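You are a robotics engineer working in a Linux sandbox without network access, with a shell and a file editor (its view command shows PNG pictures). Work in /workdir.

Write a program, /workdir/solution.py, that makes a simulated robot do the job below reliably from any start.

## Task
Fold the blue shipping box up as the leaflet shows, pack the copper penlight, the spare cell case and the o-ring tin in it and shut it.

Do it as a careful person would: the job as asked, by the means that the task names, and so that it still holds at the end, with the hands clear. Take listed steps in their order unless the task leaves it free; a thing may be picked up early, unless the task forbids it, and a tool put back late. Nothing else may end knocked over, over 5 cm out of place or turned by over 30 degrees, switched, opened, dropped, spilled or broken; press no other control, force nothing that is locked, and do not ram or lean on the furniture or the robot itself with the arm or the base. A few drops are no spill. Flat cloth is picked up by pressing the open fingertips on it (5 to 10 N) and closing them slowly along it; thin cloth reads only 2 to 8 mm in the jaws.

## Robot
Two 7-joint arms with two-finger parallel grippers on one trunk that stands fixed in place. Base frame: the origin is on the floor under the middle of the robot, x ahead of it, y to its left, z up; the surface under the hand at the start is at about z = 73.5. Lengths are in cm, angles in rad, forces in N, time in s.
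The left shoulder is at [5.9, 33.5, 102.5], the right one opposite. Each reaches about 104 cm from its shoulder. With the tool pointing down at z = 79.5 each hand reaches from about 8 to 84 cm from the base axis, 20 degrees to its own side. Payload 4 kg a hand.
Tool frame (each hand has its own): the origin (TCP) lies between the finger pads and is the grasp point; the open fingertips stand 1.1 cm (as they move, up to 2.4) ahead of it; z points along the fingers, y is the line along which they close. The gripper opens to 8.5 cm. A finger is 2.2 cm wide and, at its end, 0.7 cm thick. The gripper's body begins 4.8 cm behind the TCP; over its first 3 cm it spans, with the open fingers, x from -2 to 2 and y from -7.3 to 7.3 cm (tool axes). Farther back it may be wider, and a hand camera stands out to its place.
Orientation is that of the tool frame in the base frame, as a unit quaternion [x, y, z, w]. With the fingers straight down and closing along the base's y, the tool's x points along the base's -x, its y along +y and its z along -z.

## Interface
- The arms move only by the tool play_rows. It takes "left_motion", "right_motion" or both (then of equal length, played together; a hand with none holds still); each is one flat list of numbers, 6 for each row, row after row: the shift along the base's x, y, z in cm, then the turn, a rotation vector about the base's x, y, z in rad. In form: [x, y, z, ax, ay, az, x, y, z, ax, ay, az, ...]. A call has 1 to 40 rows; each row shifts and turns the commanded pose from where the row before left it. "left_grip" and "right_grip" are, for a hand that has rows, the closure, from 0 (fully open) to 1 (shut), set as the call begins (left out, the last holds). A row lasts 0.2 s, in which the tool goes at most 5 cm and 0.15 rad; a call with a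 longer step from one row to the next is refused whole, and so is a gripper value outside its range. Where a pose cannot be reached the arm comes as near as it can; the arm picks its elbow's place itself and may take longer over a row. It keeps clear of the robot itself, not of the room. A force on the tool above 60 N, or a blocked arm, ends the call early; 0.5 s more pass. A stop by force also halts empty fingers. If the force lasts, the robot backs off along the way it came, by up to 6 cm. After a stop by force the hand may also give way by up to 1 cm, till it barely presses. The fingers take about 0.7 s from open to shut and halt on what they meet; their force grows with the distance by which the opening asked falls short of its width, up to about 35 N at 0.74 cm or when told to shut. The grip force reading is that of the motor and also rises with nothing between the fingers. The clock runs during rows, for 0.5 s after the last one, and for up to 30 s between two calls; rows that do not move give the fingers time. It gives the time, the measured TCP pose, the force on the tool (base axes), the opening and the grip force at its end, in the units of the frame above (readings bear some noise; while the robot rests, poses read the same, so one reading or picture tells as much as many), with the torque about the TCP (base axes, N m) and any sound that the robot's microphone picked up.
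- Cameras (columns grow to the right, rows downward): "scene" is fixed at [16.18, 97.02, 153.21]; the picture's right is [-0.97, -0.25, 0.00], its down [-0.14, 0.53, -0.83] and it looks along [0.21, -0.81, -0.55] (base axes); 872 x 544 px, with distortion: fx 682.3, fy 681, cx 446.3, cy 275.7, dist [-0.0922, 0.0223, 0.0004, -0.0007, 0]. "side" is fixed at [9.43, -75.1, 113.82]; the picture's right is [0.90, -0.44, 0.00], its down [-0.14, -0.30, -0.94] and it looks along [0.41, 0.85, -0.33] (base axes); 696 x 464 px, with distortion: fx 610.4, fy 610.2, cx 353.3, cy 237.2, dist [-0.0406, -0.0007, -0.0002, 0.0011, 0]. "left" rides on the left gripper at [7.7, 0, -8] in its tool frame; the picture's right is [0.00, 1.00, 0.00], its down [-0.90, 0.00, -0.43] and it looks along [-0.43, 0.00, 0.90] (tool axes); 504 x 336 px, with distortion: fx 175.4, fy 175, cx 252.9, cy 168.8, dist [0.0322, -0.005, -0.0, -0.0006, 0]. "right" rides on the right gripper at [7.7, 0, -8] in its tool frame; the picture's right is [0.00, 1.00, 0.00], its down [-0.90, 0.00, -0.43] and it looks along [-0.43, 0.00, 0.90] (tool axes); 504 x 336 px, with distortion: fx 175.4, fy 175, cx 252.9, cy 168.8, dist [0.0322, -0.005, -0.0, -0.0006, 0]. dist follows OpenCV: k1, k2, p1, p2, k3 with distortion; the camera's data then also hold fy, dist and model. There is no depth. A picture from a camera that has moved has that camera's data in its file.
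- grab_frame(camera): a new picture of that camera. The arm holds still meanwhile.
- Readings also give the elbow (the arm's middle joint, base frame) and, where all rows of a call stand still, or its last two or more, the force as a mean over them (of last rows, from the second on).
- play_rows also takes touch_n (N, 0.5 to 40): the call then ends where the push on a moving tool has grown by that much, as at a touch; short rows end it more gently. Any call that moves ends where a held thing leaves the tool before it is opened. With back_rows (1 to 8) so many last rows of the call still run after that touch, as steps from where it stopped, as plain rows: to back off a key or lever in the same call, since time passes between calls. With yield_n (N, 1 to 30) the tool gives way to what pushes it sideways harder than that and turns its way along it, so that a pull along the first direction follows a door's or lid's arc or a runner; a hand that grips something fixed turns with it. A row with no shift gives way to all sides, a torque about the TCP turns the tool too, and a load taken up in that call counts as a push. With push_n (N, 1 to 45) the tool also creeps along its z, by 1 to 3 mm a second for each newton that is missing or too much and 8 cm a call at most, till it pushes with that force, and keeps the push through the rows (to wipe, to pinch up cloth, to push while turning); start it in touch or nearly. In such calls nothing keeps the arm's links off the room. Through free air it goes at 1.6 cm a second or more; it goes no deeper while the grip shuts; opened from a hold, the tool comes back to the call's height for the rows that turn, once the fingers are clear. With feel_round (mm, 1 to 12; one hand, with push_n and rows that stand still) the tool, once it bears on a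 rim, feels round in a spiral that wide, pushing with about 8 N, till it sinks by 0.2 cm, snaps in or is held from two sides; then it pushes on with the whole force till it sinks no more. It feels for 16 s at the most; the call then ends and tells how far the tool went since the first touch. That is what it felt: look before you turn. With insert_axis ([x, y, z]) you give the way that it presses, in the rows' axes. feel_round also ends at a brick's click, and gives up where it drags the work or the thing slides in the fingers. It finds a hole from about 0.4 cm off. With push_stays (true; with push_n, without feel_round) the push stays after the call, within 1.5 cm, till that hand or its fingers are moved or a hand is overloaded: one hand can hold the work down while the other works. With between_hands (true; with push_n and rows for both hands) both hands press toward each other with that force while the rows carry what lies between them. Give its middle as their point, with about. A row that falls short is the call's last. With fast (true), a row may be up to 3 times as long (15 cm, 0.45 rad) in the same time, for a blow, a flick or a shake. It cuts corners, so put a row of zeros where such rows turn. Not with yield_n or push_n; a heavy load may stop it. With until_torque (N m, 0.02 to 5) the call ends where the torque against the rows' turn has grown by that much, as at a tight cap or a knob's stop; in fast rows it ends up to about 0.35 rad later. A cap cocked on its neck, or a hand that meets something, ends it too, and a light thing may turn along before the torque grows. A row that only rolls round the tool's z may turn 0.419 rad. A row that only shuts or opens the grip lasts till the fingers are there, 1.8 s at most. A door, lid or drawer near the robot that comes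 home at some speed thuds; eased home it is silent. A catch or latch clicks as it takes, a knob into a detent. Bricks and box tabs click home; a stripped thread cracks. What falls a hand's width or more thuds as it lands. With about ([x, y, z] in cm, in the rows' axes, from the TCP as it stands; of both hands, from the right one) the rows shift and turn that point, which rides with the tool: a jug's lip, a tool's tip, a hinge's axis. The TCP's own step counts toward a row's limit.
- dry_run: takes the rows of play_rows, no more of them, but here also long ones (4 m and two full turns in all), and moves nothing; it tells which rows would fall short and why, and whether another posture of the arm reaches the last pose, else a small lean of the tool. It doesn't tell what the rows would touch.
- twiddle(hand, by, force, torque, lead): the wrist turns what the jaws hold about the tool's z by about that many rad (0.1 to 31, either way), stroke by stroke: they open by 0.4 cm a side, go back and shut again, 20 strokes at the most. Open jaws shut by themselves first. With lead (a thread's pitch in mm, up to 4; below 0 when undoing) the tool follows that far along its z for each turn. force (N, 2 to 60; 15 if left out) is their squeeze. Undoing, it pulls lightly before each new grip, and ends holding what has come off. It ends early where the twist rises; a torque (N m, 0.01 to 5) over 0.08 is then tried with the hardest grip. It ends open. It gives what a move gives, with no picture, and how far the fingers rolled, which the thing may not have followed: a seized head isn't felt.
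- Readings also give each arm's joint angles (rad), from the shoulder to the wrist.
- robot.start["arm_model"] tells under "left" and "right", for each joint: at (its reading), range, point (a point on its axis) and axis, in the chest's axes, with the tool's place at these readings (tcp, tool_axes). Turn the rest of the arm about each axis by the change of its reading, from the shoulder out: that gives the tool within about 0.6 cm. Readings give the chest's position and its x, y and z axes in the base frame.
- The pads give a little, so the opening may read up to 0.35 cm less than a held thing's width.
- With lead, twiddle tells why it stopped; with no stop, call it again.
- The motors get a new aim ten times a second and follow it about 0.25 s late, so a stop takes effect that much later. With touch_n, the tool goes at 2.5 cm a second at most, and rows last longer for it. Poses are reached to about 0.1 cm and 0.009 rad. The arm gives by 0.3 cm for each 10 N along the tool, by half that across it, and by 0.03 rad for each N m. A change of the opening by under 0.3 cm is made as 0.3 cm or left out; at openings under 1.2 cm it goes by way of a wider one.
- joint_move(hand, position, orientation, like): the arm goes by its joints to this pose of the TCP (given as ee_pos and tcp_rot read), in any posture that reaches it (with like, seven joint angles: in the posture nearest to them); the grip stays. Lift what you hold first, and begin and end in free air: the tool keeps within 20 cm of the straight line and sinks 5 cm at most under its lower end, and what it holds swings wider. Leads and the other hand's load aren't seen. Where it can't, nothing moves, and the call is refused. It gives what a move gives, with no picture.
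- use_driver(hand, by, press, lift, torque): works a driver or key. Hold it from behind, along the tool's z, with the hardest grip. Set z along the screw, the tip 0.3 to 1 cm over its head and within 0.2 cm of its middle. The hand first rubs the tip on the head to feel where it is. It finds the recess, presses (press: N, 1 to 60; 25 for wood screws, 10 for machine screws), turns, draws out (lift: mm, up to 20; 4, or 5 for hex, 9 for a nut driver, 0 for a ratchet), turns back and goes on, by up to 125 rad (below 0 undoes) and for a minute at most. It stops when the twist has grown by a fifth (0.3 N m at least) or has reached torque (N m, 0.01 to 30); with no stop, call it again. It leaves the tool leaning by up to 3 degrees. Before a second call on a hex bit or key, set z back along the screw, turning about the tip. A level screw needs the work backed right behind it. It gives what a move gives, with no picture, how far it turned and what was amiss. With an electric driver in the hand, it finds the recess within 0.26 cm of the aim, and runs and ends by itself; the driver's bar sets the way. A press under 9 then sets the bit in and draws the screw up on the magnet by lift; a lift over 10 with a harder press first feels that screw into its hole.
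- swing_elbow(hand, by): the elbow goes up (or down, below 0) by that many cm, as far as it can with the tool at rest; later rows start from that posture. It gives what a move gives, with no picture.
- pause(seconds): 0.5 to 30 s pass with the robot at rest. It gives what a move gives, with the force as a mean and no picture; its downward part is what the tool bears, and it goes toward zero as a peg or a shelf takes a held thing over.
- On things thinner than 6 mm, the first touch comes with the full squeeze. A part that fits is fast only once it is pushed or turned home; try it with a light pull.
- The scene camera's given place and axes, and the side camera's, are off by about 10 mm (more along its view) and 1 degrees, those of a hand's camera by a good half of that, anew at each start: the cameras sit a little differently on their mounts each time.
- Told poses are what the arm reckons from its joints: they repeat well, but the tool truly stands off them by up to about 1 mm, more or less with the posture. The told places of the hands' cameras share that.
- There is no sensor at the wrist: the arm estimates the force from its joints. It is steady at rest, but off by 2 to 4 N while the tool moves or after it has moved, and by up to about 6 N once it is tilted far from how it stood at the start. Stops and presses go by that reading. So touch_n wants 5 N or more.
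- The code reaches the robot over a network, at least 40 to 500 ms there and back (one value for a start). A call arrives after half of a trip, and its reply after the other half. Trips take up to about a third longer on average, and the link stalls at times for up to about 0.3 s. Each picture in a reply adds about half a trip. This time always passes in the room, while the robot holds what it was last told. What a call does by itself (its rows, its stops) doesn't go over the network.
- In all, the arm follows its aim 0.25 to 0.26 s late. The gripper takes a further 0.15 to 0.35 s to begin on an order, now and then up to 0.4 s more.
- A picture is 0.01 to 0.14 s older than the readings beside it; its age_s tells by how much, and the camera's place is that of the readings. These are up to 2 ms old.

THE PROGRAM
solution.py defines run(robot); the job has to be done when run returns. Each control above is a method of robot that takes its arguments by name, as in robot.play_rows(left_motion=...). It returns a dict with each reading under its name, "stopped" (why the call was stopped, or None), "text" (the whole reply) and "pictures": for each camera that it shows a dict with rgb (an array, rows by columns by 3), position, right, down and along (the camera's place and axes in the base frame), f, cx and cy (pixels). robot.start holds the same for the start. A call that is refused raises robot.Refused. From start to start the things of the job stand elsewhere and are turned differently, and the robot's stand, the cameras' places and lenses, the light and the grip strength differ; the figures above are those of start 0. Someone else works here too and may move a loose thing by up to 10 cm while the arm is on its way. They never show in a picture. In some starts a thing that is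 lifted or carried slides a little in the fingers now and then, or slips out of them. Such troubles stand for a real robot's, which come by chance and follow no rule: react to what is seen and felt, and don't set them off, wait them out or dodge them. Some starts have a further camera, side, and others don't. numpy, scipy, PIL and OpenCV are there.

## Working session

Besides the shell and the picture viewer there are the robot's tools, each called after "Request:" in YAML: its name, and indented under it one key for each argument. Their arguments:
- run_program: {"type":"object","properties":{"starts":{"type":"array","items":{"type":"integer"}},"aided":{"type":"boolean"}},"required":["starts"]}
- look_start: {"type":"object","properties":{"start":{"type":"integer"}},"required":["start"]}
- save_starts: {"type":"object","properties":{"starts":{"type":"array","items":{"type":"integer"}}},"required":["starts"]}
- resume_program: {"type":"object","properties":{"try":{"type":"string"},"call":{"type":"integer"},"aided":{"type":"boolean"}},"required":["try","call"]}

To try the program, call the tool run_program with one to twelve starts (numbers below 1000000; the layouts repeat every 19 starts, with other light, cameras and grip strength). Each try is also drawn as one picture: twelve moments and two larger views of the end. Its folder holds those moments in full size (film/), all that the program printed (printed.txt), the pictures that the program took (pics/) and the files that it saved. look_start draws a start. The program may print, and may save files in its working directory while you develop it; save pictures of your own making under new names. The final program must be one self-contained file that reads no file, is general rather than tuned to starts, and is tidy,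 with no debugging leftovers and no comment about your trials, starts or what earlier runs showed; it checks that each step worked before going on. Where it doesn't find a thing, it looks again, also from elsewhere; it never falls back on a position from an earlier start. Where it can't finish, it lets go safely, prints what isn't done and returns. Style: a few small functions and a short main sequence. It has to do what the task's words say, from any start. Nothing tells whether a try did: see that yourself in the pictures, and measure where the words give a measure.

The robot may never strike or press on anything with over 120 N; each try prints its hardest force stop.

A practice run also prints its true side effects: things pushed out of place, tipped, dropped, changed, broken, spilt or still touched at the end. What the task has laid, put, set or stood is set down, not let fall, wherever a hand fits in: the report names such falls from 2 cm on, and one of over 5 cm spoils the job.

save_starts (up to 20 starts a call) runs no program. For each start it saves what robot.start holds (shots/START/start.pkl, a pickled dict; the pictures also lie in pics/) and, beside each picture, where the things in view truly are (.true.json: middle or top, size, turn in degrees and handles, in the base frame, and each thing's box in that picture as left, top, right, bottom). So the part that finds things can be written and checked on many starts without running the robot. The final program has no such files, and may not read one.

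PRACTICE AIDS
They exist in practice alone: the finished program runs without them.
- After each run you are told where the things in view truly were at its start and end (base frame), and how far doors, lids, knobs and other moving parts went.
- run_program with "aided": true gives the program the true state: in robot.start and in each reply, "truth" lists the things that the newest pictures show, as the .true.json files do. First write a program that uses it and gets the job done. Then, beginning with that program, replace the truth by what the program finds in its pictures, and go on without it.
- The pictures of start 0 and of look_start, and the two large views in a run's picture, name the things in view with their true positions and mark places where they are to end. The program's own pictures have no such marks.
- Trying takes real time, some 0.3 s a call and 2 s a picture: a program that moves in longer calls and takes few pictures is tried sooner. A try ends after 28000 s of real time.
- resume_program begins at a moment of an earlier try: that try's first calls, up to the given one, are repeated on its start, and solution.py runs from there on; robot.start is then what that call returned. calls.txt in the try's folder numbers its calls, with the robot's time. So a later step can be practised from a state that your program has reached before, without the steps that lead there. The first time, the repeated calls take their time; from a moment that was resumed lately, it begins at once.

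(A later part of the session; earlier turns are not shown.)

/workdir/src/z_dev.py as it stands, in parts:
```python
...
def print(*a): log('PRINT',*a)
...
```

Request:
run_program:
  starts: [222,223,224,225,226,227]

```text
start 222: the program ran to its end; ended at 758 s after 304 calls; force stops 0; side effects: none; picture: runs/079_start222/film.png
truly, at the start (base frame, cm): blue shipping box middle [45.5, -3.1, 73.6], turned -75.0 degrees; copper penlight middle [55.4, 25.0, 74.5], turned -53.0 degrees; blue shipping box inside top [45.7, -3.0, 73.8], turned -75.0 degrees; spare cell case middle [65.4, -18.7, 74.4], turned 68.0 degrees; o-ring tin middle [55.7, -20.3, 74.4], turned 172.0 degrees; lamp thumb nut middle [51.5, -45.0, 82.3], turned -90.0 degrees; front frame middle [51.5, -50.0, 81.1], turned -90.0 degrees; blue shipping box left back ear middle [50.8, 10.3, 73.6], turned to 0.0 degrees (shut 90.0, open 0.0); ribbed parts rest middle [50.0, -31.5, 74.1], turned -90.0 degrees; burnt board middle [60.5, -31.5, 74.9], turned -90.0 degrees; cover pane middle [51.5, -50.0, 80.4], turned -90.0 degrees; blue shipping box left lid wing middle [59.2, 11.4, 73.6], turned to 0.0 degrees (shut 90.0, open 0.0); reflector block middle [51.5, -50.0, 79.2], turned -90.0 degrees; blue shipping box left side middle [42.6, 8.1, 73.6], turned to 0.0 degrees (shut 90.0, open 0.0); spacer plate middle [51.5, -50.0, 78.0], turned -90.0 degrees; new board middle [51.5, -50.0, 77.5], turned -90.0 degrees
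truly, at the end (base frame, cm): blue shipping box middle [44.7, -6.5, 73.6], turned -1.0 degrees; copper penlight middle [43.3, -2.8, 74.8], turned -94.0 degrees; blue shipping box inside top [44.7, -6.3, 73.8], turned -1.0 degrees; spare cell case middle [41.5, -7.7, 74.7], turned 89.0 degrees; o-ring tin middle [49.7, -6.9, 74.7], turned 84.0 degrees; blue shipping box wall top middle [44.6, -12.3, 78.5], turned to 88.5 degrees (shut 90.0, open 0.0); blue shipping box lid middle [44.7, -5.8, 78.3], turned to 94.5 degrees (shut 90.0, open 0.0); blue shipping box inner wall middle [44.6, -11.9, 76.1], turned to 90.7 degrees (shut 90.0, open 0.0); blue shipping box lid flap middle [44.6, -11.5, 76.1], turned to 85.2 degrees (shut 90.0, open 0.0); blue shipping box front wall middle [44.6, -12.7, 76.1], turned to 89.4 degrees (shut 90.0, open 0.0); blue shipping box right front ear middle [50.8, -12.5, 76.1], turned to 89.6 degrees (shut 90.0, open 0.0); blue shipping box left front ear middle [38.3, -12.2, 76.1], turned to 89.6 degrees (shut 90.0, open 0.0); blue shipping box right lid wing middle [53.4, -6.2, 76.5], turned to 91.5 degrees (shut 90.0, open 0.0); blue shipping box left lid wing middle [36.0, -5.8, 76.5], turned to 89.8 degrees (shut 90.0, open 0.0); blue shipping box right side middle [53.9, -6.7, 76.1], turned to 90.0 degrees (shut 90.0, open 0.0); blue shipping box left side middle [35.6, -6.3, 76.1], turned to 90.0 degrees (shut 90.0, open 0.0)
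truly, parts that move: blue shipping box left back ear turns from 90 (shut) to 0 (open) degrees: 0 at the start, -18.8 to 159.1 on the way, 89.6 at the end; blue shipping box left lid wing turns from 90 (shut) to 0 (open) degrees: 0 at the start, 0 to 158.8 on the way, 89.8 at the end; blue shipping box left side turns from 90 (shut) to 0 (open) degrees: 0 at the start, 0 to 142.8 on the way, 90 at the end; blue shipping box left front ear turns from 90 (shut) to 0 (open) degrees: -0 at the start, -18.8 to 158.9 on the way, 89.6 at the end; blue shipping box right side turns from 90 (shut) to 0 (open) degrees: 0 at the start, 0 to 142.7 on the way, 90 at the end; blue shipping box right front ear turns from 90 (shut) to 0 (open) degrees: -0 at the start, -18.5 to 157.8 on the way, 89.6 at the end; blue shipping box front wall turns from 90 (shut) to 0 (open) degrees: -0 at the start, -0 to 92.4 on the way, 89.4 at the end; blue shipping box wall top turns from 90 (shut) to 0 (open) degrees: -0 at the start, -0 to 90.8 on the way, 88.5 at the end

start 223: the program ran to its end; ended at 820 s after 341 calls; force stops 0; side effects: none; picture: runs/079_start223/film.png
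truly, at the start (base frame, cm): blue shipping box middle [39.2, -6.4, 73.6], turned -98.0 degrees; copper penlight middle [50.5, 16.9, 74.5], turned -148.0 degrees; blue shipping box inside top [39.4, -6.4, 73.8], turned -98.0 degrees; spare cell case middle [54.3, -27.3, 74.4], turned 165.0 degrees; o-ring tin middle [44.1, -28.3, 74.4], turned -64.0 degrees; burnt board middle [55.5, -41.5, 74.9], turned -90.0 degrees; blue shipping box right lid wing middle [54.4, -19.2, 73.6], turned to 0.0 degrees (shut 90.0, open 0.0); blue shipping box right back ear middle [46.0, -19.1, 73.6], turned to 0.0 degrees (shut 90.0, open 0.0); ribbed parts rest middle [45.0, -41.5, 74.1], turned -90.0 degrees; lamp thumb nut middle [46.5, -55.0, 82.3], turned -90.0 degrees; blue shipping box left back ear middle [49.3, 3.8, 73.6], turned to 0.0 degrees (shut 90.0, open 0.0); blue shipping box left lid wing middle [57.5, 1.5, 73.6], turned to 0.0 degrees (shut 90.0, open 0.0); blue shipping box right side middle [37.5, -17.8, 73.6], turned to 0.0 degrees (shut 90.0, open 0.0); blue shipping box left side middle [40.9, 5.0, 73.6], turned to 0.0 degrees (shut 90.0, open 0.0); blue shipping box lid middle [55.7, -8.8, 73.6], turned to -0.0 degrees (shut 90.0, open 0.0); blue shipping box back wall middle [47.7, -7.6, 73.6], turned to -0.0 degrees (shut 90.0, open 0.0)
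truly, at the end (base frame, cm): blue shipping box middle [41.1, 4.4, 73.6], turned -178.0 degrees; copper penlight middle [39.6, 0.3, 74.8], turned -85.0 degrees; blue shipping box inside top [41.1, 4.2, 73.8], turned -178.0 degrees; spare cell case middle [37.7, 5.4, 74.7], turned 92.0 degrees; o-ring tin middle [46.3, 4.9, 74.7], turned -92.0 degrees; blue shipping box wall top middle [40.9, 10.2, 78.5], turned to 88.1 degrees (shut 90.0, open 0.0); blue shipping box lid middle [41.1, 3.7, 78.3], turned to 94.3 degrees (shut 90.0, open 0.0); blue shipping box lid flap middle [40.9, 9.4, 76.1], turned to 85.4 degrees (shut 90.0, open 0.0); blue shipping box inner wall middle [40.9, 9.8, 76.1], turned to 91.0 degrees (shut 90.0, open 0.0); blue shipping box front wall middle [40.9, 10.5, 76.1], turned to 89.4 degrees (shut 90.0, open 0.0); blue shipping box left front ear middle [47.1, 10.4, 76.0], turned to 89.6 degrees (shut 90.0, open 0.0); blue shipping box right front ear middle [34.6, 10.0, 76.1], turned to 89.6 degrees (shut 90.0, open 0.0); blue shipping box left lid wing middle [49.7, 4.1, 76.5], turned to 91.8 degrees (shut 90.0, open 0.0); blue shipping box right lid wing middle [32.4, 3.6, 76.5], turned to 90.4 degrees (shut 90.0, open 0.0); blue shipping box left side middle [50.2, 4.6, 76.1], turned to 90.1 degrees (shut 90.0, open 0.0); blue shipping box right side middle [31.9, 4.1, 76.1], turned to 90.0 degrees (shut 90.0, open 0.0)
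truly, parts that move: blue shipping box right lid wing turns from 90 (shut) to 0 (open) degrees: 0 at the start, 0 to 160 on the way, 90.4 at the end; blue shipping box right back ear turns from 90 (shut) to 0 (open) degrees: 0 at the start, -16.7 to 156.7 on the way, 86.4 at the end; blue shipping box left back ear turns from 90 (shut) to 0 (open) degrees: 0 at the start, -21.8 to 158.6 on the way, 86.7 at the end; blue shipping box left lid wing turns from 90 (shut) to 0 (open) degrees: 0 at the start, 0 to 162.2 on the way, 91.8 at the end; blue shipping box right side turns from 90 (shut) to 0 (open) degrees: 0 at the start, 0 to 142.1 on the way, 90 at the end; blue shipping box left side turns from 90 (shut) to 0 (open) degrees: 0 at the start, 0 to 143.9 on the way, 90.1 at the end; blue shipping box lid turns from 90 (shut) to 0 (open) degrees: -0 at the start, -0.1 to 94.3 on the way, 94.3 at the end; blue shipping box back wall turns from 90 (shut) to 0 (open) degrees: -0 at the start, -0.9 to 90.5 on the way, 87.5 at the end

start 224: the program ran to its end; ended at 752 s after 312 calls; force stops 0; side effects: none; picture: runs/079_start224/film.png
truly, at the start (base frame, cm): blue shipping box middle [48.5, 2.0, 73.6], turned 18.0 degrees; copper penlight middle [65.0, 16.0, 74.5], turned -124.0 degrees; blue shipping box inside top [48.5, 2.2, 73.8], turned 18.0 degrees; spare cell case middle [66.4, -12.3, 74.4], turned -20.0 degrees; o-ring tin middle [67.8, 3.2, 74.4], turned 121.0 degrees; blue shipping box inner wall middle [52.9, -11.3, 73.6], turned to -0.0 degrees (shut 90.0, open 0.0); ribbed parts rest middle [50.0, -36.5, 74.1], turned -90.0 degrees; blue shipping box wall top middle [52.1, -8.7, 73.6], turned to -0.0 degrees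 (shut 90.0, open 0.0); burnt board middle [60.5, -36.5, 74.9], turned -90.0 degrees; blue shipping box left front ear middle [40.3, -9.9, 73.6], turned to -0.0 degrees (shut 90.0, open 0.0); blue shipping box front wall middle [51.2, -6.1, 73.6], turned to -0.0 degrees (shut 90.0, open 0.0); pack cell middle [42.6, 35.8, 77.1], turned -90.0 degrees; lamp thumb nut middle [51.5, -50.0, 82.3], turned -90.0 degrees; pack cell middle [38.4, 35.8, 77.1], turned -90.0 degrees; yellow fuse middle [55.5, 34.5, 75.6], turned -90.0 degrees; pack cell middle [42.6, 40.0, 77.1], turned -90.0 degrees
truly, at the end (base frame, cm): blue shipping box middle [45.1, -10.3, 73.6], turned -1.0 degrees; copper penlight middle [43.6, -6.3, 74.8], turned -99.0 degrees; blue shipping box inside top [45.1, -10.1, 73.8], turned -1.0 degrees; spare cell case middle [41.9, -11.3, 74.7], turned -90.0 degrees; o-ring tin middle [50.1, -10.8, 74.7], turned -74.0 degrees; blue shipping box wall top middle [45.1, -16.2, 78.5], turned to 87.3 degrees (shut 90.0, open 0.0); blue shipping box lid middle [45.2, -9.6, 78.3], turned to 93.7 degrees (shut 90.0, open 0.0); blue shipping box lid flap middle [45.1, -15.3, 76.3], turned to 86.0 degrees (shut 90.0, open 0.0); blue shipping box inner wall middle [45.1, -15.8, 76.1], turned to 91.9 degrees (shut 90.0, open 0.0); blue shipping box front wall middle [45.1, -16.5, 76.1], turned to 89.4 degrees (shut 90.0, open 0.0); blue shipping box right front ear middle [51.3, -16.2, 76.1], turned to 89.6 degrees (shut 90.0, open 0.0); blue shipping box left front ear middle [38.8, -16.1, 76.1], turned to 89.6 degrees (shut 90.0, open 0.0); blue shipping box right lid wing middle [53.8, -10.0, 76.6], turned to 90.3 degrees (shut 90.0, open 0.0); blue shipping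 box left lid wing middle [36.4, -9.7, 76.6], turned to 89.4 degrees (shut 90.0, open 0.0); blue shipping box right side middle [54.3, -10.4, 76.1], turned to 89.6 degrees (shut 90.0, open 0.0); blue shipping box left side middle [36.0, -10.2, 76.1], turned to 89.6 degrees (shut 90.0, open 0.0)
truly, parts that move: blue shipping box inner wall turns from 90 (shut) to 0 (open) degrees: -0 at the start, -0 to 135.4 on the way, 91.9 at the end; blue shipping box wall top turns from 90 (shut) to 0 (open) degrees: -0 at the start, -0 to 89.7 on the way, 87.3 at the end; blue shipping box left front ear turns from 90 (shut) to 0 (open) degrees: -0 at the start, -17.7 to 158.7 on the way, 89.6 at the end; blue shipping box front wall turns from 90 (shut) to 0 (open) degrees: -0 at the start, -0.1 to 92.2 on the way, 89.4 at the end; blue shipping box lid turns from 90 (shut) to 0 (open) degrees: -0 at the start, -0.3 to 93.7 on the way, 93.7 at the end; blue shipping box left lid wing turns from 90 (shut) to 0 (open) degrees: 0 at the start, 0 to 158.6 on the way, 89.4 at the end; blue shipping box back wall turns from 90 (shut) to 0 (open) degrees: -0 at the start, -0.4 to 90.5 on the way, 87.4 at the end; blue shipping box left back ear turns from 90 (shut) to 0 (open) degrees: 0 at the start, -17.6 to 158.2 on the way, 90 at the end

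start 225: the program ran to its end; ended at 772 s after 321 calls; force stops 0; side effects: none; picture: runs/079_start225/film.png
truly, at the start (base frame, cm): blue shipping box middle [46.3, -13.0, 73.6], turned -88.0 degrees; copper penlight middle [58.1, 13.2, 74.5], turned 47.0 degrees; blue shipping box inside top [46.5, -13.0, 73.8], turned -88.0 degrees; spare cell case middle [56.7, -32.1, 74.4], turned 148.0 degrees; o-ring tin middle [28.9, -30.0, 74.4], turned 0.0 degrees; lamp thumb nut middle [46.5, -60.0, 82.3], turned -90.0 degrees; burnt board middle [55.5, -46.5, 74.9], turned -90.0 degrees; ribbed parts rest middle [45.0, -46.5, 74.1], turned -90.0 degrees; blue shipping box right side middle [46.7, -24.6, 73.6], turned to 0.0 degrees (shut 90.0, open 0.0); front frame middle [46.5, -65.0, 81.1], turned -90.0 degrees; blue shipping box right back ear middle [55.2, -24.3, 73.6], turned to 0.0 degrees (shut 90.0, open 0.0); cover pane middle [46.5, -65.0, 80.4], turned -90.0 degrees; blue shipping box right front ear middle [38.0, -24.8, 73.6], turned to -0.0 degrees (shut 90.0, open 0.0); reflector block middle [46.5, -65.0, 79.2], turned -90.0 degrees; spacer plate middle [46.5, -65.0, 78.0], turned -90.0 degrees; new board middle [46.5, -65.0, 77.5], turned -90.0 degrees
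truly, at the end (base frame, cm): blue shipping box middle [41.0, -21.3, 73.6], turned -1.0 degrees; copper penlight middle [39.4, -17.5, 74.8], turned 82.0 degrees; blue shipping box inside top [41.0, -21.2, 73.8], turned -1.0 degrees; spare cell case middle [38.0, -22.5, 74.7], turned 89.0 degrees; o-ring tin middle [45.8, -21.9, 74.7], turned -20.0 degrees; blue shipping box wall top middle [40.9, -27.2, 78.5], turned to 89.3 degrees (shut 90.0, open 0.0); blue shipping box lid middle [41.1, -20.6, 78.3], turned to 94.3 degrees (shut 90.0, open 0.0); blue shipping box lid flap middle [40.9, -26.4, 76.1], turned to 85.4 degrees (shut 90.0, open 0.0); blue shipping box inner wall middle [40.9, -26.8, 76.1], turned to 89.8 degrees (shut 90.0, open 0.0); blue shipping box front wall middle [40.9, -27.5, 76.1], turned to 89.4 degrees (shut 90.0, open 0.0); blue shipping box right front ear middle [47.1, -27.3, 76.1], turned to 89.6 degrees (shut 90.0, open 0.0); blue shipping box left front ear middle [34.7, -27.0, 76.1], turned to 89.6 degrees (shut 90.0, open 0.0); blue shipping box right lid wing middle [49.7, -21.1, 76.5], turned to 90.1 degrees (shut 90.0, open 0.0); blue shipping box left lid wing middle [32.3, -20.7, 76.5], turned to 89.4 degrees (shut 90.0, open 0.0); blue shipping box right side middle [50.2, -21.6, 76.1], turned to 90.0 degrees (shut 90.0, open 0.0); blue shipping box left side middle [31.9, -21.1, 76.1], turned to 89.6 degrees (shut 90.0, open 0.0)
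truly, parts that move: blue shipping box right side turns from 90 (shut) to 0 (open) degrees: 0 at the start, 0 to 142.8 on the way, 90 at the end; blue shipping box right back ear turns from 90 (shut) to 0 (open) degrees: 0 at the start, -18.7 to 158.1 on the way, 90 at the end; blue shipping box right front ear turns from 90 (shut) to 0 (open) degrees: -0 at the start, -18.7 to 159.1 on the way, 89.6 at the end; blue shipping box front wall turns from 90 (shut) to 0 (open) degrees: -0 at the start, -0.1 to 92.5 on the way, 89.4 at the end; blue shipping box wall top turns from 90 (shut) to 0 (open) degrees: -0 at the start, -0 to 91.4 on the way, 89.3 at the end; blue shipping box inner wall turns from 90 (shut) to 0 (open) degrees: -0 at the start, -0 to 138.8 on the way, 89.8 at the end; blue shipping box back wall turns from 90 (shut) to 0 (open) degrees: -0 at the start, -0.8 to 90.6 on the way, 87.5 at the end; blue shipping box lid turns from 90 (shut) to 0 (open) degrees: -0 at the start, -0.3 to 94.3 on the way, 94.3 at the end

start 226: the program ran to its end; ended at 899 s after 364 calls; force stops 0; side effects: none; picture: runs/079_start226/film.png
truly, at the start (base frame, cm): blue shipping box middle [39.6, -3.8, 73.6], turned -68.0 degrees; copper penlight middle [54.3, 19.6, 74.5], turned 146.0 degrees; blue shipping box inside top [39.7, -3.8, 73.8], turned -68.0 degrees; spare cell case middle [55.6, -20.8, 74.4], turned -2.0 degrees; o-ring tin middle [44.6, -24.3, 74.4], turned 58.0 degrees; blue shipping box left lid wing middle [51.4, 12.1, 73.6], turned to 0.0 degrees (shut 90.0, open 0.0); blue shipping box left back ear middle [43.2, 10.0, 73.6], turned to 0.0 degrees (shut 90.0, open 0.0); lamp thumb nut middle [46.5,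 -50.0, 82.3], turned -90.0 degrees; blue shipping box lid middle [55.0, 2.3, 73.6], turned to -0.0 degrees (shut 90.0, open 0.0); ribbed parts rest middle [45.0, -36.5, 74.1], turned -90.0 degrees; blue shipping box lid flap middle [62.1, 5.1, 73.6], turned to 0.0 degrees (shut 90.0, open 0.0); burnt board middle [55.5, -36.5, 74.9], turned -90.0 degrees; blue shipping box back wall middle [47.6, -0.7, 73.6], turned to -0.0 degrees (shut 90.0, open 0.0); yellow fuse middle [50.5, 34.5, 75.6], turned -90.0 degrees; blue shipping box right side middle [43.9, -14.6, 73.6], turned to 0.0 degrees (shut 90.0, open 0.0); blue shipping box left side middle [35.3, 6.9, 73.6], turned to 0.0 degrees (shut 90.0, open 0.0)
truly, at the end (base frame, cm): blue shipping box middle [43.5, -11.4, 73.6], turned -1.0 degrees; copper penlight middle [42.1, -7.6, 74.8], turned -96.0 degrees; blue shipping box inside top [43.5, -11.2, 73.8], turned -1.0 degrees; spare cell case middle [40.2, -12.6, 74.7], turned -91.0 degrees; o-ring tin middle [48.5, -11.8, 74.7], turned 12.0 degrees; blue shipping box wall top middle [43.5, -17.2, 78.5], turned to 87.9 degrees (shut 90.0, open 0.0); blue shipping box lid middle [43.5, -10.7, 78.3], turned to 93.8 degrees (shut 90.0, open 0.0); blue shipping box lid flap middle [43.5, -16.4, 76.2], turned to 85.9 degrees (shut 90.0, open 0.0); blue shipping box inner wall middle [43.5, -16.8, 76.1], turned to 91.2 degrees (shut 90.0, open 0.0); blue shipping box front wall middle [43.5, -17.6, 76.1], turned to 89.4 degrees (shut 90.0, open 0.0); blue shipping box left front ear middle [37.2, -17.2, 76.1], turned to 89.6 degrees (shut 90.0, open 0.0); blue shipping box right front ear middle [49.7, -17.3, 76.1], turned to 89.6 degrees (shut 90.0, open 0.0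); blue shipping box left lid wing middle [34.8, -10.8, 76.6], turned to 90.4 degrees (shut 90.0, open 0.0); blue shipping box right lid wing middle [52.2, -11.0, 76.6], turned to 91.3 degrees (shut 90.0, open 0.0); blue shipping box left side middle [34.4, -11.3, 76.1], turned to 89.6 degrees (shut 90.0, open 0.0); blue shipping box right side middle [52.7, -11.5, 76.1], turned to 89.6 degrees (shut 90.0, open 0.0)
truly, parts that move: blue shipping box left lid wing turns from 90 (shut) to 0 (open) degrees: 0 at the start, 0 to 159.8 on the way, 90.4 at the end; blue shipping box left back ear turns from 90 (shut) to 0 (open) degrees: 0 at the start, -16.4 to 158.3 on the way, 86.7 at the end; blue shipping box lid turns from 90 (shut) to 0 (open) degrees: -0 at the start, -0 to 93.8 on the way, 93.8 at the end; blue shipping box lid flap turns from 90 (shut) to 0 (open) degrees: 0 at the start, 0 to 135.5 on the way, 85.9 at the end; blue shipping box back wall turns from 90 (shut) to 0 (open) degrees: -0 at the start, -0.6 to 90.6 on the way, 87.5 at the end; blue shipping box right side turns from 90 (shut) to 0 (open) degrees: 0 at the start, 0 to 143.4 on the way, 89.6 at the end; blue shipping box left side turns from 90 (shut) to 0 (open) degrees: 0 at the start, 0 to 141.9 on the way, 89.6 at the end; blue shipping box right front ear turns from 90 (shut) to 0 (open) degrees: -0 at the start, -20.4 to 157.9 on the way, 89.6 at the end
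fold a side up: the copper penlight slipped out

start 227: the program ran to its end; ended at 831 s after 346 calls; force stops 0; side effects: none; picture: runs/079_start227/film.png
truly, at the start (base frame, cm): blue shipping box middle [39.3, 0.1, 73.6], turned -63.0 degrees; copper penlight middle [61.5, 28.0, 74.5], turned -140.0 degrees; blue shipping box inside top [39.5, 0.2, 73.8], turned -63.0 degrees; spare cell case middle [44.8, -17.4, 74.4], turned -114.0 degrees; o-ring tin middle [63.5, -16.1, 74.4], turned 56.0 degrees; blue shipping box left lid wing middle [49.7, 17.1, 73.6], turned to 0.0 degrees (shut 90.0, open 0.0); blue shipping box lid middle [54.2, 7.6, 73.6], turned to -0.0 degrees (shut 90.0, open 0.0); burnt board middle [55.5, -31.5, 74.9], turned -90.0 degrees; blue shipping box left back ear middle [41.8, 14.3, 73.6], turned to 0.0 degrees (shut 90.0, open 0.0); blue shipping box lid flap middle [61.0, 11.1, 73.6], turned to 0.0 degrees (shut 90.0, open 0.0); ribbed parts rest middle [45.0, -31.5, 74.1], turned -90.0 degrees; lamp thumb nut middle [46.5, -45.0, 82.3], turned -90.0 degrees; blue shipping box back wall middle [47.0, 4.0, 73.6], turned to -0.0 degrees (shut 90.0, open 0.0); blue shipping box right side middle [44.6, -10.2, 73.6], turned to 0.0 degrees (shut 90.0, open 0.0); blue shipping box right front ear middle [36.8, -14.1, 73.6], turned to -0.0 degrees (shut 90.0, open 0.0); blue shipping box right back ear middle [52.2, -6.3, 73.6], turned to 0.0 degrees (shut 90.0, open 0.0)
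truly, at the end (base frame, cm): blue shipping box middle [43.5, -6.1, 73.6], turned -1.0 degrees; copper penlight middle [41.8, -2.2, 74.8], turned 82.0 degrees; blue shipping box inside top [43.5, -5.9, 73.8], turned -1.0 degrees; spare cell case middle [40.1, -7.2, 74.7], turned -91.0 degrees; o-ring tin middle [48.3, -6.3, 74.7], turned -5.0 degrees; blue shipping box wall top middle [43.5, -12.0, 78.5], turned to 88.3 degrees (shut 90.0, open 0.0); blue shipping box lid middle [43.6, -5.4, 78.3], turned to 94.3 degrees (shut 90.0, open 0.0); blue shipping box lid flap middle [43.5, -11.1, 76.1], turned to 85.4 degrees (shut 90.0, open 0.0); blue shipping box inner wall middle [43.5, -11.6, 76.1], turned to 90.9 degrees (shut 90.0, open 0.0); blue shipping box front wall middle [43.5, -12.3, 76.1], turned to 89.4 degrees (shut 90.0, open 0.0); blue shipping box right front ear middle [49.7, -12.0, 76.1], turned to 89.6 degrees (shut 90.0, open 0.0); blue shipping box left front ear middle [37.2, -11.9, 76.1], turned to 89.6 degrees (shut 90.0, open 0.0); blue shipping box right lid wing middle [52.2, -5.8, 76.5], turned to 90.1 degrees (shut 90.0, open 0.0); blue shipping box left lid wing middle [34.8, -5.5, 76.5], turned to 89.4 degrees (shut 90.0, open 0.0); blue shipping box right side middle [52.7, -6.2, 76.1], turned to 89.9 degrees (shut 90.0, open 0.0); blue shipping box left side middle [34.4, -6.0, 76.1], turned to 89.9 degrees (shut 90.0, open 0.0)
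truly, parts that move: blue shipping box left lid wing turns from 90 (shut) to 0 (open) degrees: 0 at the start, 0 to 158.6 on the way, 89.4 at the end; blue shipping box lid turns from 90 (shut) to 0 (open) degrees: -0 at the start, -0.3 to 94.3 on the way, 94.3 at the end; blue shipping box left back ear turns from 90 (shut) to 0 (open) degrees: 0 at the start, -19.2 to 158 on the way, 86.3 at the end; blue shipping box lid flap turns from 90 (shut) to 0 (open) degrees: 0 at the start, 0 to 137.2 on the way, 85.4 at the end; blue shipping box back wall turns from 90 (shut) to 0 (open) degrees: -0 at the start, -0.9 to 90.6 on the way, 87.5 at the end; blue shipping box right side turns from 90 (shut) to 0 (open) degrees: 0 at the start, 0 to 143.2 on the way, 89.9 at the end; blue shipping box right front ear turns from 90 (shut) to 0 (open) degrees: -0 at the start, -19.8 to 158.6 on the way, 89.6 at the end; blue shipping box right back ear turns from 90 (shut) to 0 (open) degrees: 0 at the start, -19.8 to 158.6 on the way, 90 at the end
pack the copper penlight: the copper penlight slipped out
pack the copper penlight: the copper penlight slipped out
```

```bash
cd /workdir; ls runs/079_start227 runs/079_start227/film; ls runs/079_start227/pics | tail -5; ls *.png | head -30
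```

```text
runs/079_start227:
calls.txt
film
film.png
pics
printed.txt
solution.py

runs/079_start227/film:
00_0s.png
01_29s.png
02_74s.png
03_105s.png
04_143s.png
05_180s.png
06_263s.png
07_331s.png
08_426s.png
09_528s.png
10_726s.png
11_831s.png
374_left.png
393_left.json
393_left.png
394_right.json
394_right.png
v1.png
```

View /workdir/runs/079_start227/film.png

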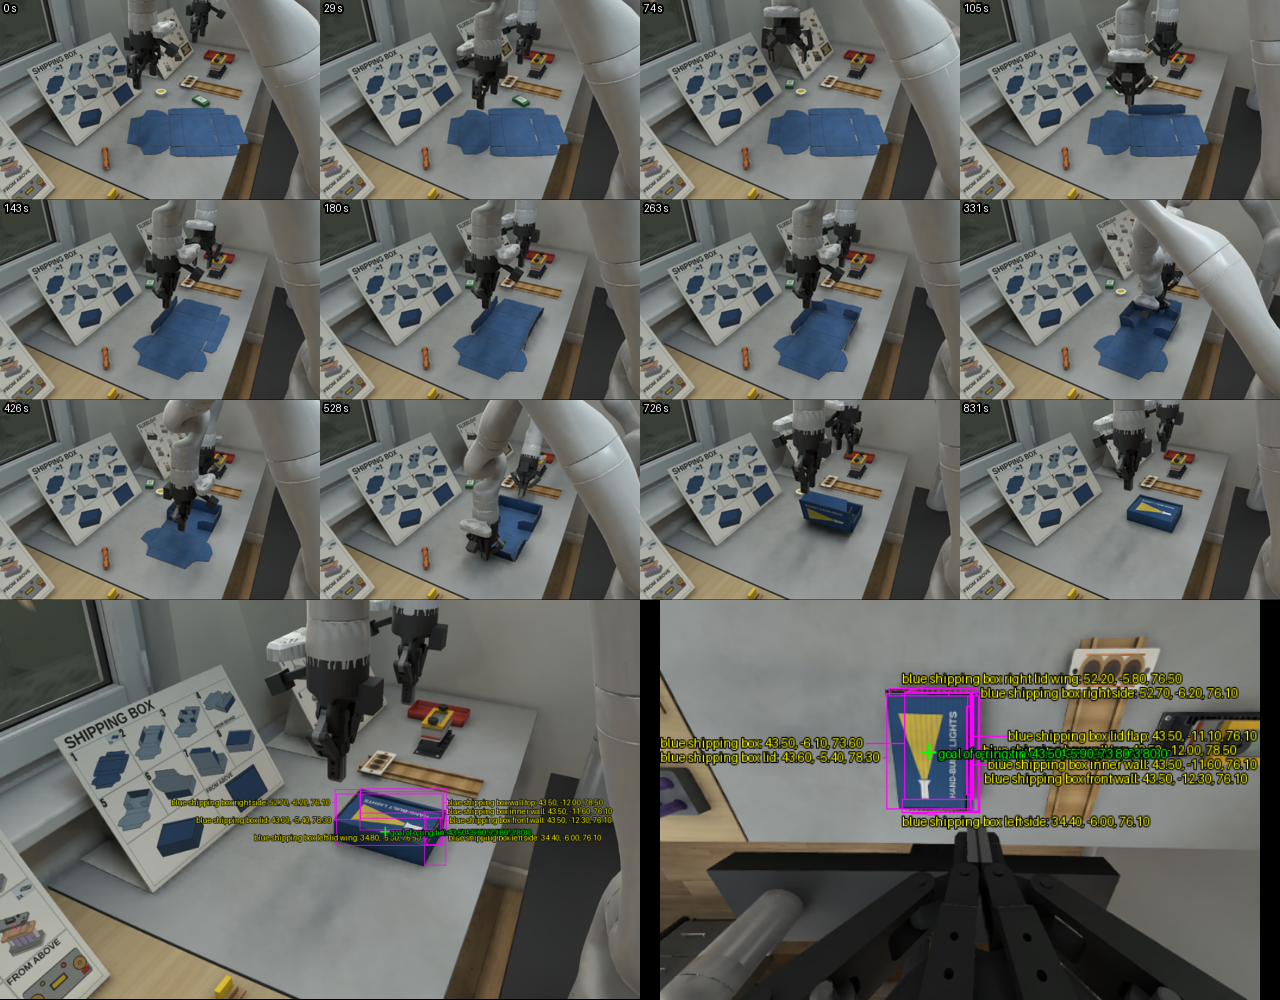

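```bash
cd /workdir && head -3 runs/079_start227/calls.txt | cut -c1-300; grep -n "left the tool" runs/079_start22[67]/calls.txt | cut -c1-260; sed -n '240,290p' runs/079_start227/calls.txt | cut -c1-200
```

```text
1 2.2 s joint_move
2 3.7 s joint_move
3 3.9 s grab_frame
240 613.4 s joint_move
241 615.7 s play_rows
242 617.4 s play_rows
243 617.6 s grab_frame
244 619.0 s play_rows
245 621.5 s play_rows
246 622.8 s play_rows
247 624.5 s play_rows
248 625.4 s play_rows
249 626.9 s play_rows
250 628.2 s play_rows
251 629.9 s play_rows
252 630.9 s play_rows
253 631.1 s grab_frame
254 633.8 s play_rows
255 637.4 s joint_move
256 638.7 s play_rows
257 638.9 s grab_frame
258 639.2 s grab_frame
259 641.5 s play_rows
260 648.4 s joint_move
261 651.2 s play_rows
262 653.1 s play_rows
263 653.3 s grab_frame
264 654.7 s play_rows
265 657.2 s play_rows
266 658.5 s play_rows
267 660.2 s play_rows
268 661.0 s play_rows
269 662.9 s play_rows
270 667.4 s play_rows
271 667.6 s grab_frame
272 670.8 s play_rows
273 672.1 s play_rows
274 674.0 s play_rows
275 675.5 s play_rows
276 675.7 s grab_frame
277 677.8 s play_rows
278 680.2 s joint_move
279 681.5 s play_rows
280 681.7 s grab_frame
281 682.1 s grab_frame
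282 689.0 s joint_move
283 692.0 s play_rows
284 693.7 s play_rows
285 693.9 s grab_frame
286 695.3 s play_rows
287 697.8 s play_rows
288 699.1 s play_rows
289 701.3 s play_rows
290 702.3 s play_rows
```

```bash
cd /workdir && cmp solution.py keep/v078.py && echo same; ls runs/079_start227/pics/*.png | xargs -n1 basename | tail -32 | tr '\n' ' '; sed -n '290,310p' runs/079_start227/calls.txt | tr '\n' ';'; cat mont.py
```

```text
same
230_left.png 238_left.png 239_right.png 241_left.png 256_left.png 257_right.png 261_left.png 275_left.png 279_left.png 280_right.png 285_right.png 296_right.png 300_left.png 301_right.png 307_right.png 315_right.png 320_right.png 324_left.png 325_right.png 330_right.png 338_right.png 343_right.png 347_left.png 348_right.png 353_right.png 360_right.png 365_right.png 368_left.png 369_right.png 374_left.png 393_left.png 394_right.png 290 702.3 s play_rows;291 703.6 s play_rows;292 707.9 s play_rows;293 708.1 s grab_frame;294 711.3 s play_rows;295 712.6 s play_rows;296 714.3 s play_rows;297 715.8 s play_rows;298 716.0 s grab_frame;299 717.9 s play_rows;300 720.2 s joint_move;301 721.5 s play_rows;302 721.7 s grab_frame;303 722.0 s grab_frame;304 726.5 s joint_move;305 728.8 s play_rows;306 730.5 s play_rows;307 730.7 s grab_frame;308 732.1 s play_rows;309 734.6 s play_rows;310 735.9 s play_rows;import sys
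from PIL import Image
# usage: mont.py out cols scale rot files...
out,cols,sc,rot=sys.argv[1],int(sys.argv[2]),float(sys.argv[3]),int(sys.argv[4])
ims=[Image.open(f).convert('RGB') for f in sys.argv[5:]]
ims=[m.rotate(rot,expand=True).resize((int(m.width*sc),int(m.height*sc)),Image.LANCZOS) for m in ims]
w=max(m.width for m in ims);h=max(m.height for m in ims)
W=Image.new('RGB',(w*cols,h*((len(ims)+cols-1)//cols)))
for i,m in enumerate(ims): W.paste(m,(i%cols*w,i//cols*h))
W.save(out)
```

```bash
cd /workdir && P=runs/079_start227/pics && python3 mont.py /tmp/m.png 3 0.9 0 $P/285_right.png $P/296_right.png $P/315_right.png $P/320_right.png $P/330_right.png $P/365_right.png
```

```text
(no output)
```

View /tmp/m.png

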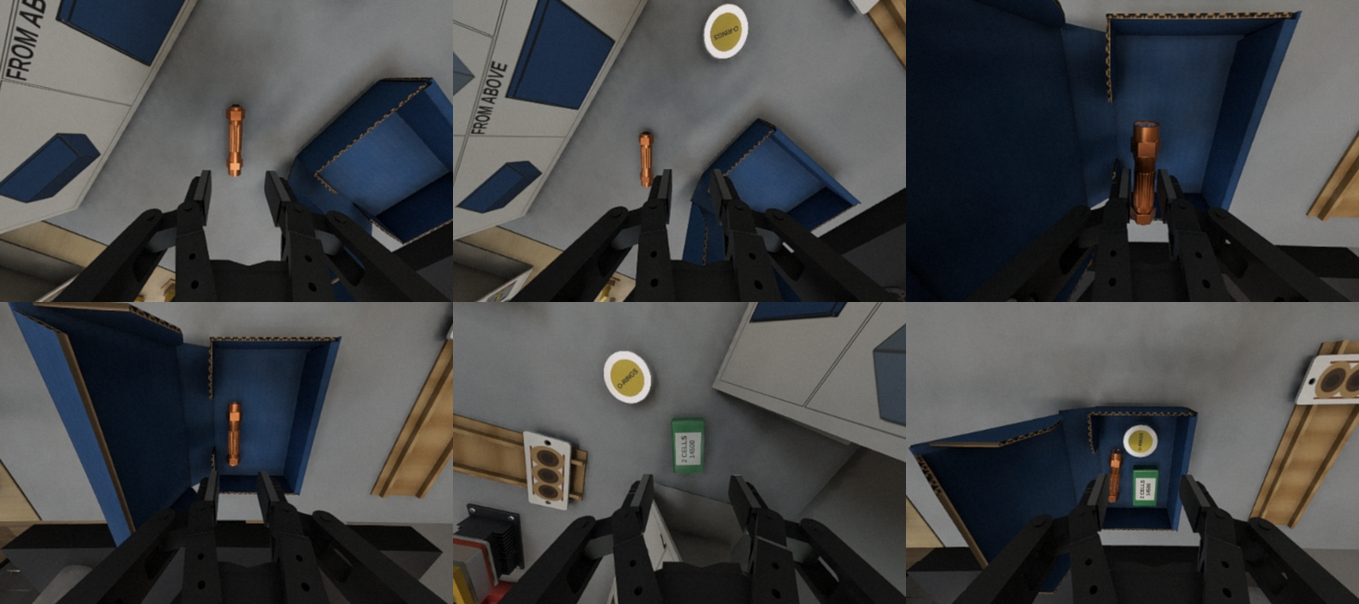

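```bash
cd /workdir && python3 - <<'E'
from PIL import Image
import glob
im=Image.open('runs/079_start227/film/00_0s.png'); print(im.size)
w,h=im.size
c=im.crop((int(w*0.05),int(h*0.24),int(w*0.5),int(h*0.76)))
c.resize((c.width*3,c.height*3),Image.LANCZOS).save('/tmp/leaf.png'); print(c.size)
print(glob.glob('runs/079_start227/pics/000*'))
E
```

```text
(640, 400)
(288, 208)
['runs/079_start227/pics/000_scene.png', 'runs/079_start227/pics/000_left.json', 'runs/079_start227/pics/000_left.png', 'runs/079_start227/pics/000_scene.json', 'runs/079_start227/pics/000_right.png', 'runs/079_start227/pics/000_side.json', 'runs/079_start227/pics/000_right.json', 'runs/079_start227/pics/000_side.png']
```

View /tmp/leaf.png

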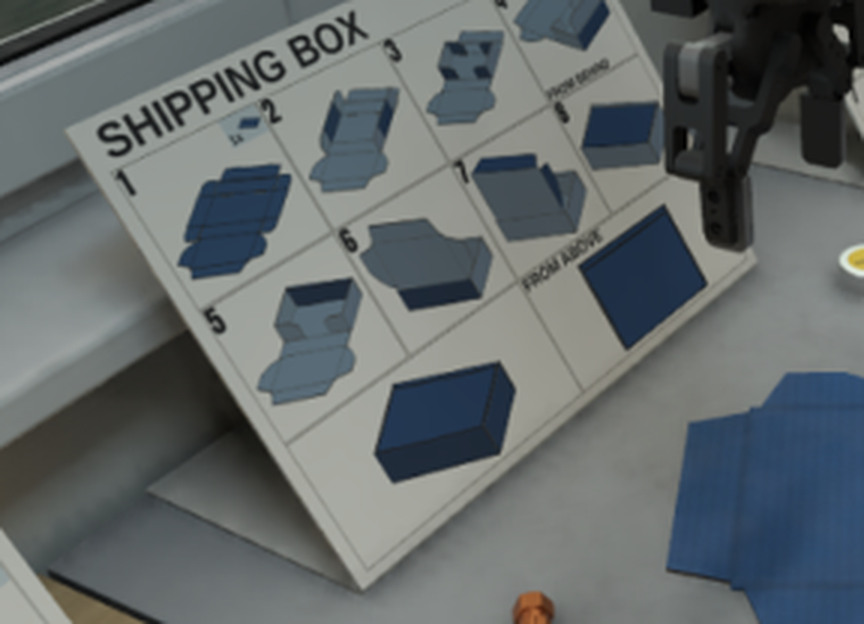

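```bash
cd /workdir && cp -r src keep/src078; cat src/z_dev.py; echo ------; cat res.py; echo -----; cat res2.py; echo -----; cat mk.sh; echo ----; cat lg.sh; echo ---; cat extra_pose.py; ls runs | tail -22 | tr '\n' ' '
```

```text
# ================= DEV LAYER
import pickle, traceback, sys
np.set_printoptions(precision=2,suppress=True,linewidth=200)
def log(*a):
    with open('log.txt','a') as f: f.write(' '.join(map(str,a))+'\n')
def fmt(v,n=2): return ','.join(f'{x:.{n}f}' for x in v)
class Spy:
    def __init__(s,robot): s.r=robot; s.start=robot.start; s.Refused=robot.Refused; s.n=0; s.T={}; s.shown={}; s.hard={}; s.rig=None; s.shots=[]; s.upd(robot.start)
    def upd(s,o):
        s.fresh={t['name'].replace('blue shipping box','').strip() or 'box':t for t in o.get('truth',[])}; s.T.update(s.fresh)
    def names(s):
        m=getattr(s.rig,'mirror',1); N={'front wall':'front','wall top':'top','inner wall':'inner','back wall':'back','lid':'lid','lid flap':'flap'}
        for w,k in (('left',m),('right',-m)): N.update({f'{w} side':('side',k),f'{w} front ear':('ear',k,-1),f'{w} back ear':('ear',k,1),f'{w} lid wing':('wing',k)})
        return N
    def state(s):
        out=[]; b=s.fresh.get('box'); g=s.rig
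        if b and hasattr(g,'pose'):
            d=g.to_work(np.array(b['centre'])); dy=g.mirror*wrap(b['yaw']+90-g.pose[2])
            now=np.r_[d[:2],dy/5,b['tilt']/5]
            if np.abs(now-s.shown.get('box',9)).max()>.14: out.append(f"box {fmt(d[:2],1)} {dy:.0f}"+(f" tilt{b['tilt']}" if b['tilt'] else '')); s.shown['box']=now
        for k,v in s.names().items():
            if k in s.fresh and abs(s.fresh[k]['now']-s.shown.get(k,0))>1.9: out.append(f"{short(v)}={s.fresh[k]['now']:.0f}"); s.shown[k]=s.fresh[k]['now']
        return '| '+' '.join(out)
    def __getattr__(s,name):
        def call(**kw):
            o=getattr(s.r,name)(**kw); s.n+=1; s.upd(o); g=s.rig
            st=[f for f in traceback.extract_stack() if f.name not in('call','play','move','approach','look','<listcomp>','<lambda>','pause','place_arm','hover')][-1]
            t=f'[{s.n}] {o.get("time",0):.0f}s {st.name}'
            if name=='grab_frame':
                t+=' look '+kw['camera'][0]
                if hasattr(g,'pose'):
                    s.shots.append(dict(n=s.n,cam=kw['camera'],truth=dict(s.T),fresh=list(s.fresh),pose=g.pose,mirror=g.mirror,angles=dict(g.angles),mounts={a.name:a.mount.copy() for a in g.arms},widths=[a.width for a in g.arms],stack=[f.name for f in traceback.extract_stack()][-7:]))
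                    pickle.dump(s.shots,open('shots.pkl','wb'))
            else:
                old=g.reply; g.reply=o
                for a in g.arms:
                    if a.name+'_motion' in kw or kw.get('hand')==a.name:
                        p,R=a.measured(); pw,Rw=a.to_base(a.at); loc=Rw.inv().apply(g.to_base(a.at[:3])-pw); loc[2]=tip(a.read('width'))
                        t+=f" {'b' if a is g.back else 'f'}:{fmt(g.to_work(p+R.apply(loc)))} F {fmt(a.force(),0)} w{a.read('width'):.1f} e{a.elbow_out():.0f}"
                        j=a.read('joint angles')
                        if ALLJ[0] or (np.abs(j)>[2.85,2,2.85,2.35,2.85,1.9,2.85]).any() or j[3]<.4: t+=' J '+fmt(j)
                    elif np.abs(a.force()).max()>6: t+=f' (oth {fmt(a.force(),0)})'
                g.reply=old
            for key in o:
                if not key.startswith(('left_','right_','chest','left joints','right joints','stopped in','stops so')) and (not key.startswith('hardest') or o[key]!=s.hard.get(key) and not s.hard.update({key:o[key]})) and key not in('text','time','truth','pictures') and o[key]: t+=f' !! {key}: {o[key]}'
            log(t,s.state())
            return o
        return call
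_init=Rig.__init__
def _new(self,robot): robot.rig=self; _init(self,robot)
Rig.__init__=_new
def short(v):
    if isinstance(v,str): return {'front':'FW','top':'TOP','inner':'IW','back':'BW','lid':'LID','flap':'FLAP'}[v]
    return ('n' if v[1]>0 else 'f')+{'side':'S','wing':'W','ear':'E'}[v[0]]+('' if len(v)<3 else 'b' if v[2]>0 else 'f')
def dev(main):
    def wrapped(robot):
        try: main(Spy(robot))
        except SystemError as e: log("END",e)
        except Exception: log(traceback.format_exc()[-900:])
    return wrapped
_fit=fit_outline
def fit_outline(*a):
    v,q=_fit(*a); log('   fit',fmt(v[:3]),fmt(v[3:],2 if len(a[0])>2 else 0),f'met {q:.2f}'); return v,q
_find=find_thing
def find_thing(views,thing,**a):
    p=_find(views,thing,**a); t=SPY[0].T.get(thing.name,{})
    if sys._getframe(1).f_code.co_name!='observe' or p is not None and np.hypot(*(p-SPY[0].rig.places[thing])[:2])>1: log('   find',thing.name,None if p is None else fmt(p),'true',t.get('centre'),t.get('yaw',0)+90,t.get('tilt'))
    return p
_locate=locate
def locate(rig,views,folds):
    ok=_locate(rig,views,folds); names=list(rig.angles); s=rig.robot; N={v:k for k,v in s.names().items()}; b=s.T.get('box')
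    if b: log('   err',fmt(rig.to_work(np.array(b['centre']))[:2]),f"{wrap(b['yaw']+90-rig.pose[2]):.1f}",*[f"{short(n)} {rig.angles[n]:.0f}/{s.T.get(N[n],{}).get('now',-1):.0f}" for n in names if n in folds or abs(rig.angles[n]-s.T.get(N[n],{}).get('now',rig.angles[n]))>8])
    else: log('   angles',fmt(rig.pose),*[f"{short(n)} {rig.angles[n]:.0f}" for n in names[-2:]])
    return ok
SPY=[]; ALLJ=[0]
def print(*a): log('PRINT',*a)
def dev(main):
    def wrapped(robot):
        SPY[:]=[Spy(robot)]
        try: main(SPY[0])
        except SystemError as e: log("END",e)
        except Exception: log(traceback.format_exc()[-900:])
    return wrapped
import zlib,base64
OMIT=[]; STEP=[0]; RESUME=None; STOP=99; TRIES=[9]
_attempt=attempt; _survey=survey; _inspect=inspect
def survey(rig):
    if RESUME is None: return _survey(rig)
    S=pickle.loads(zlib.decompress(base64.b64decode(RESUME)))
    rig.angles,rig.free,rig.heard=S['angles'],S['free'],S['heard']; rig.places=dict(zip(THINGS,S['places']))
    for a,m,w in zip(rig.arms,S['mounts'],S['widths']): a.mount[:]=m; a.width=w
    rig.angles={k:(v if v<110 else 75) for k,v in rig.angles.items()}
    rig.set_frame(S['pose'],S['mirror']); rig.skip=S['step']; rig.robot.n=S['n']
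def attempt(rig,what,step,*a,**k):
    STEP[0]={'pack the copper penlight':13,'pack the spare cell case':14,'pack the o-ring tin':15,'shut the lid':16}.get(what,STEP[0]+1)
    if STEP[0]<getattr(rig,'skip',0) or STEP[0] in OMIT: return
    rig.skip=0
    if STEP[0]>STOP: raise SystemError('stop')
    log(f'== step {STEP[0]} call {rig.robot.n}',what)
    S=dict(step=STEP[0],n=rig.robot.n,angles=rig.angles,free=rig.free,heard=rig.heard,places=[rig.places[t] for t in THINGS],mounts=[a.mount for a in rig.arms],widths=[a.width for a in rig.arms],pose=rig.pose,mirror=rig.mirror)
    open(f'state{STEP[0]}.txt','w').write(base64.b64encode(zlib.compress(pickle.dumps(S))).decode())
    n=[0]
    def counted():
        n[0]+=1
        if n[0]>TRIES[0]: raise SystemError('no more tries')
        step()
    return _attempt(rig,what,counted,*a,**k)
------
# res.py rundir step [stop] [tries]: build solution.py resuming at that step
import sys,pickle,zlib,base64,os
t=open(f'/workdir/runs/{sys.argv[1]}/state{sys.argv[2]}.txt').read(); S=pickle.loads(zlib.decompress(base64.b64decode(t)))
extra=open('/workdir/extra.py').read() if len(sys.argv)>5 else ''
open('/workdir/m.py','w').write(f'RESUME="{t}"\nSTOP={sys.argv[3] if len(sys.argv)>3 else 99}\nTRIES[0]={sys.argv[4] if len(sys.argv)>4 else 9}\n'+extra)
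os.system('/workdir/mk.sh /workdir/m.py'); print('resume',sys.argv[1],'call',S['n'])
-----
# res2.py rundir step call mirror x y heading [tries] [x]: resume build for a run of the final program (state from replayed survey + truth)
from t20 import *
import zlib,base64
run,step,call,mirror=sys.argv[1],*map(int,sys.argv[2:5])
view,v,places,free,M,F=replay_survey(run)
A={('side',1):91,('side',-1):91,**{('ear',s,e):88 for s in(1,-1) for e in(1,-1)},**LOCKED_WALL}
if step>10: A|={('wing',1):93,('wing',-1):93}
if step>11: A|={'flap':78}
if step>12: A|={'back':44,'lid':24}
S=dict(step=step,n=call,angles=A,free=free,heard='click',places=list(places.values()),mounts=[M['left'],M['right']],widths=[3.2,5.8],pose=list(map(float,sys.argv[5:8])),mirror=mirror)
open(f'/workdir/runs/{run}/state{step}.txt','w').write(base64.b64encode(zlib.compress(pickle.dumps(S))).decode())
-----
#!/bin/bash
# mk.sh [main-file]: dev build
cat /workdir/src/[a-z]_*.py ${1:-/dev/null} > /workdir/solution.py; echo 'run=dev(run)' >> /workdir/solution.py; python3 -c "import sys; sys.path.insert(0,'/workdir'); import solution"
----
#!/bin/bash
d=${1:+/workdir/runs/$1}; grep -v ' look [lr] | $\|stand_back.*| $\|begin.*| $' ${d:-$(/workdir/last.sh)}/log.txt | sed 's/ w0.0//g; s/^   fit .* met/   met/' | cut -c1-${2:-260}
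---
_s2=survey
def survey(rig):
    _s2(rig); rig.look(); T=rig.robot.T; b=T['box']
    rig.set_frame([*b['centre'][:2],b['yaw']+90]); rig.set_frame([*rig.to_base(np.array([.17,0,0]))[:2],rig.pose[2]])
    for t in THINGS: rig.places[t]=np.array([*T[t.name]['centre'][:2],T[t.name]['yaw']+90])
    inspect(rig,{'back':44,'lid':24})
073_start191 073_start192 073_start193 073_start197 073_start201 073_start205 074_start193 075_start193 076_start193 077_start193 078_start212 078_start214 078_start218 078_start219 078_start220 078_start221 079_start222 079_start223 079_start224 079_start225 079_start226 079_start227 
```

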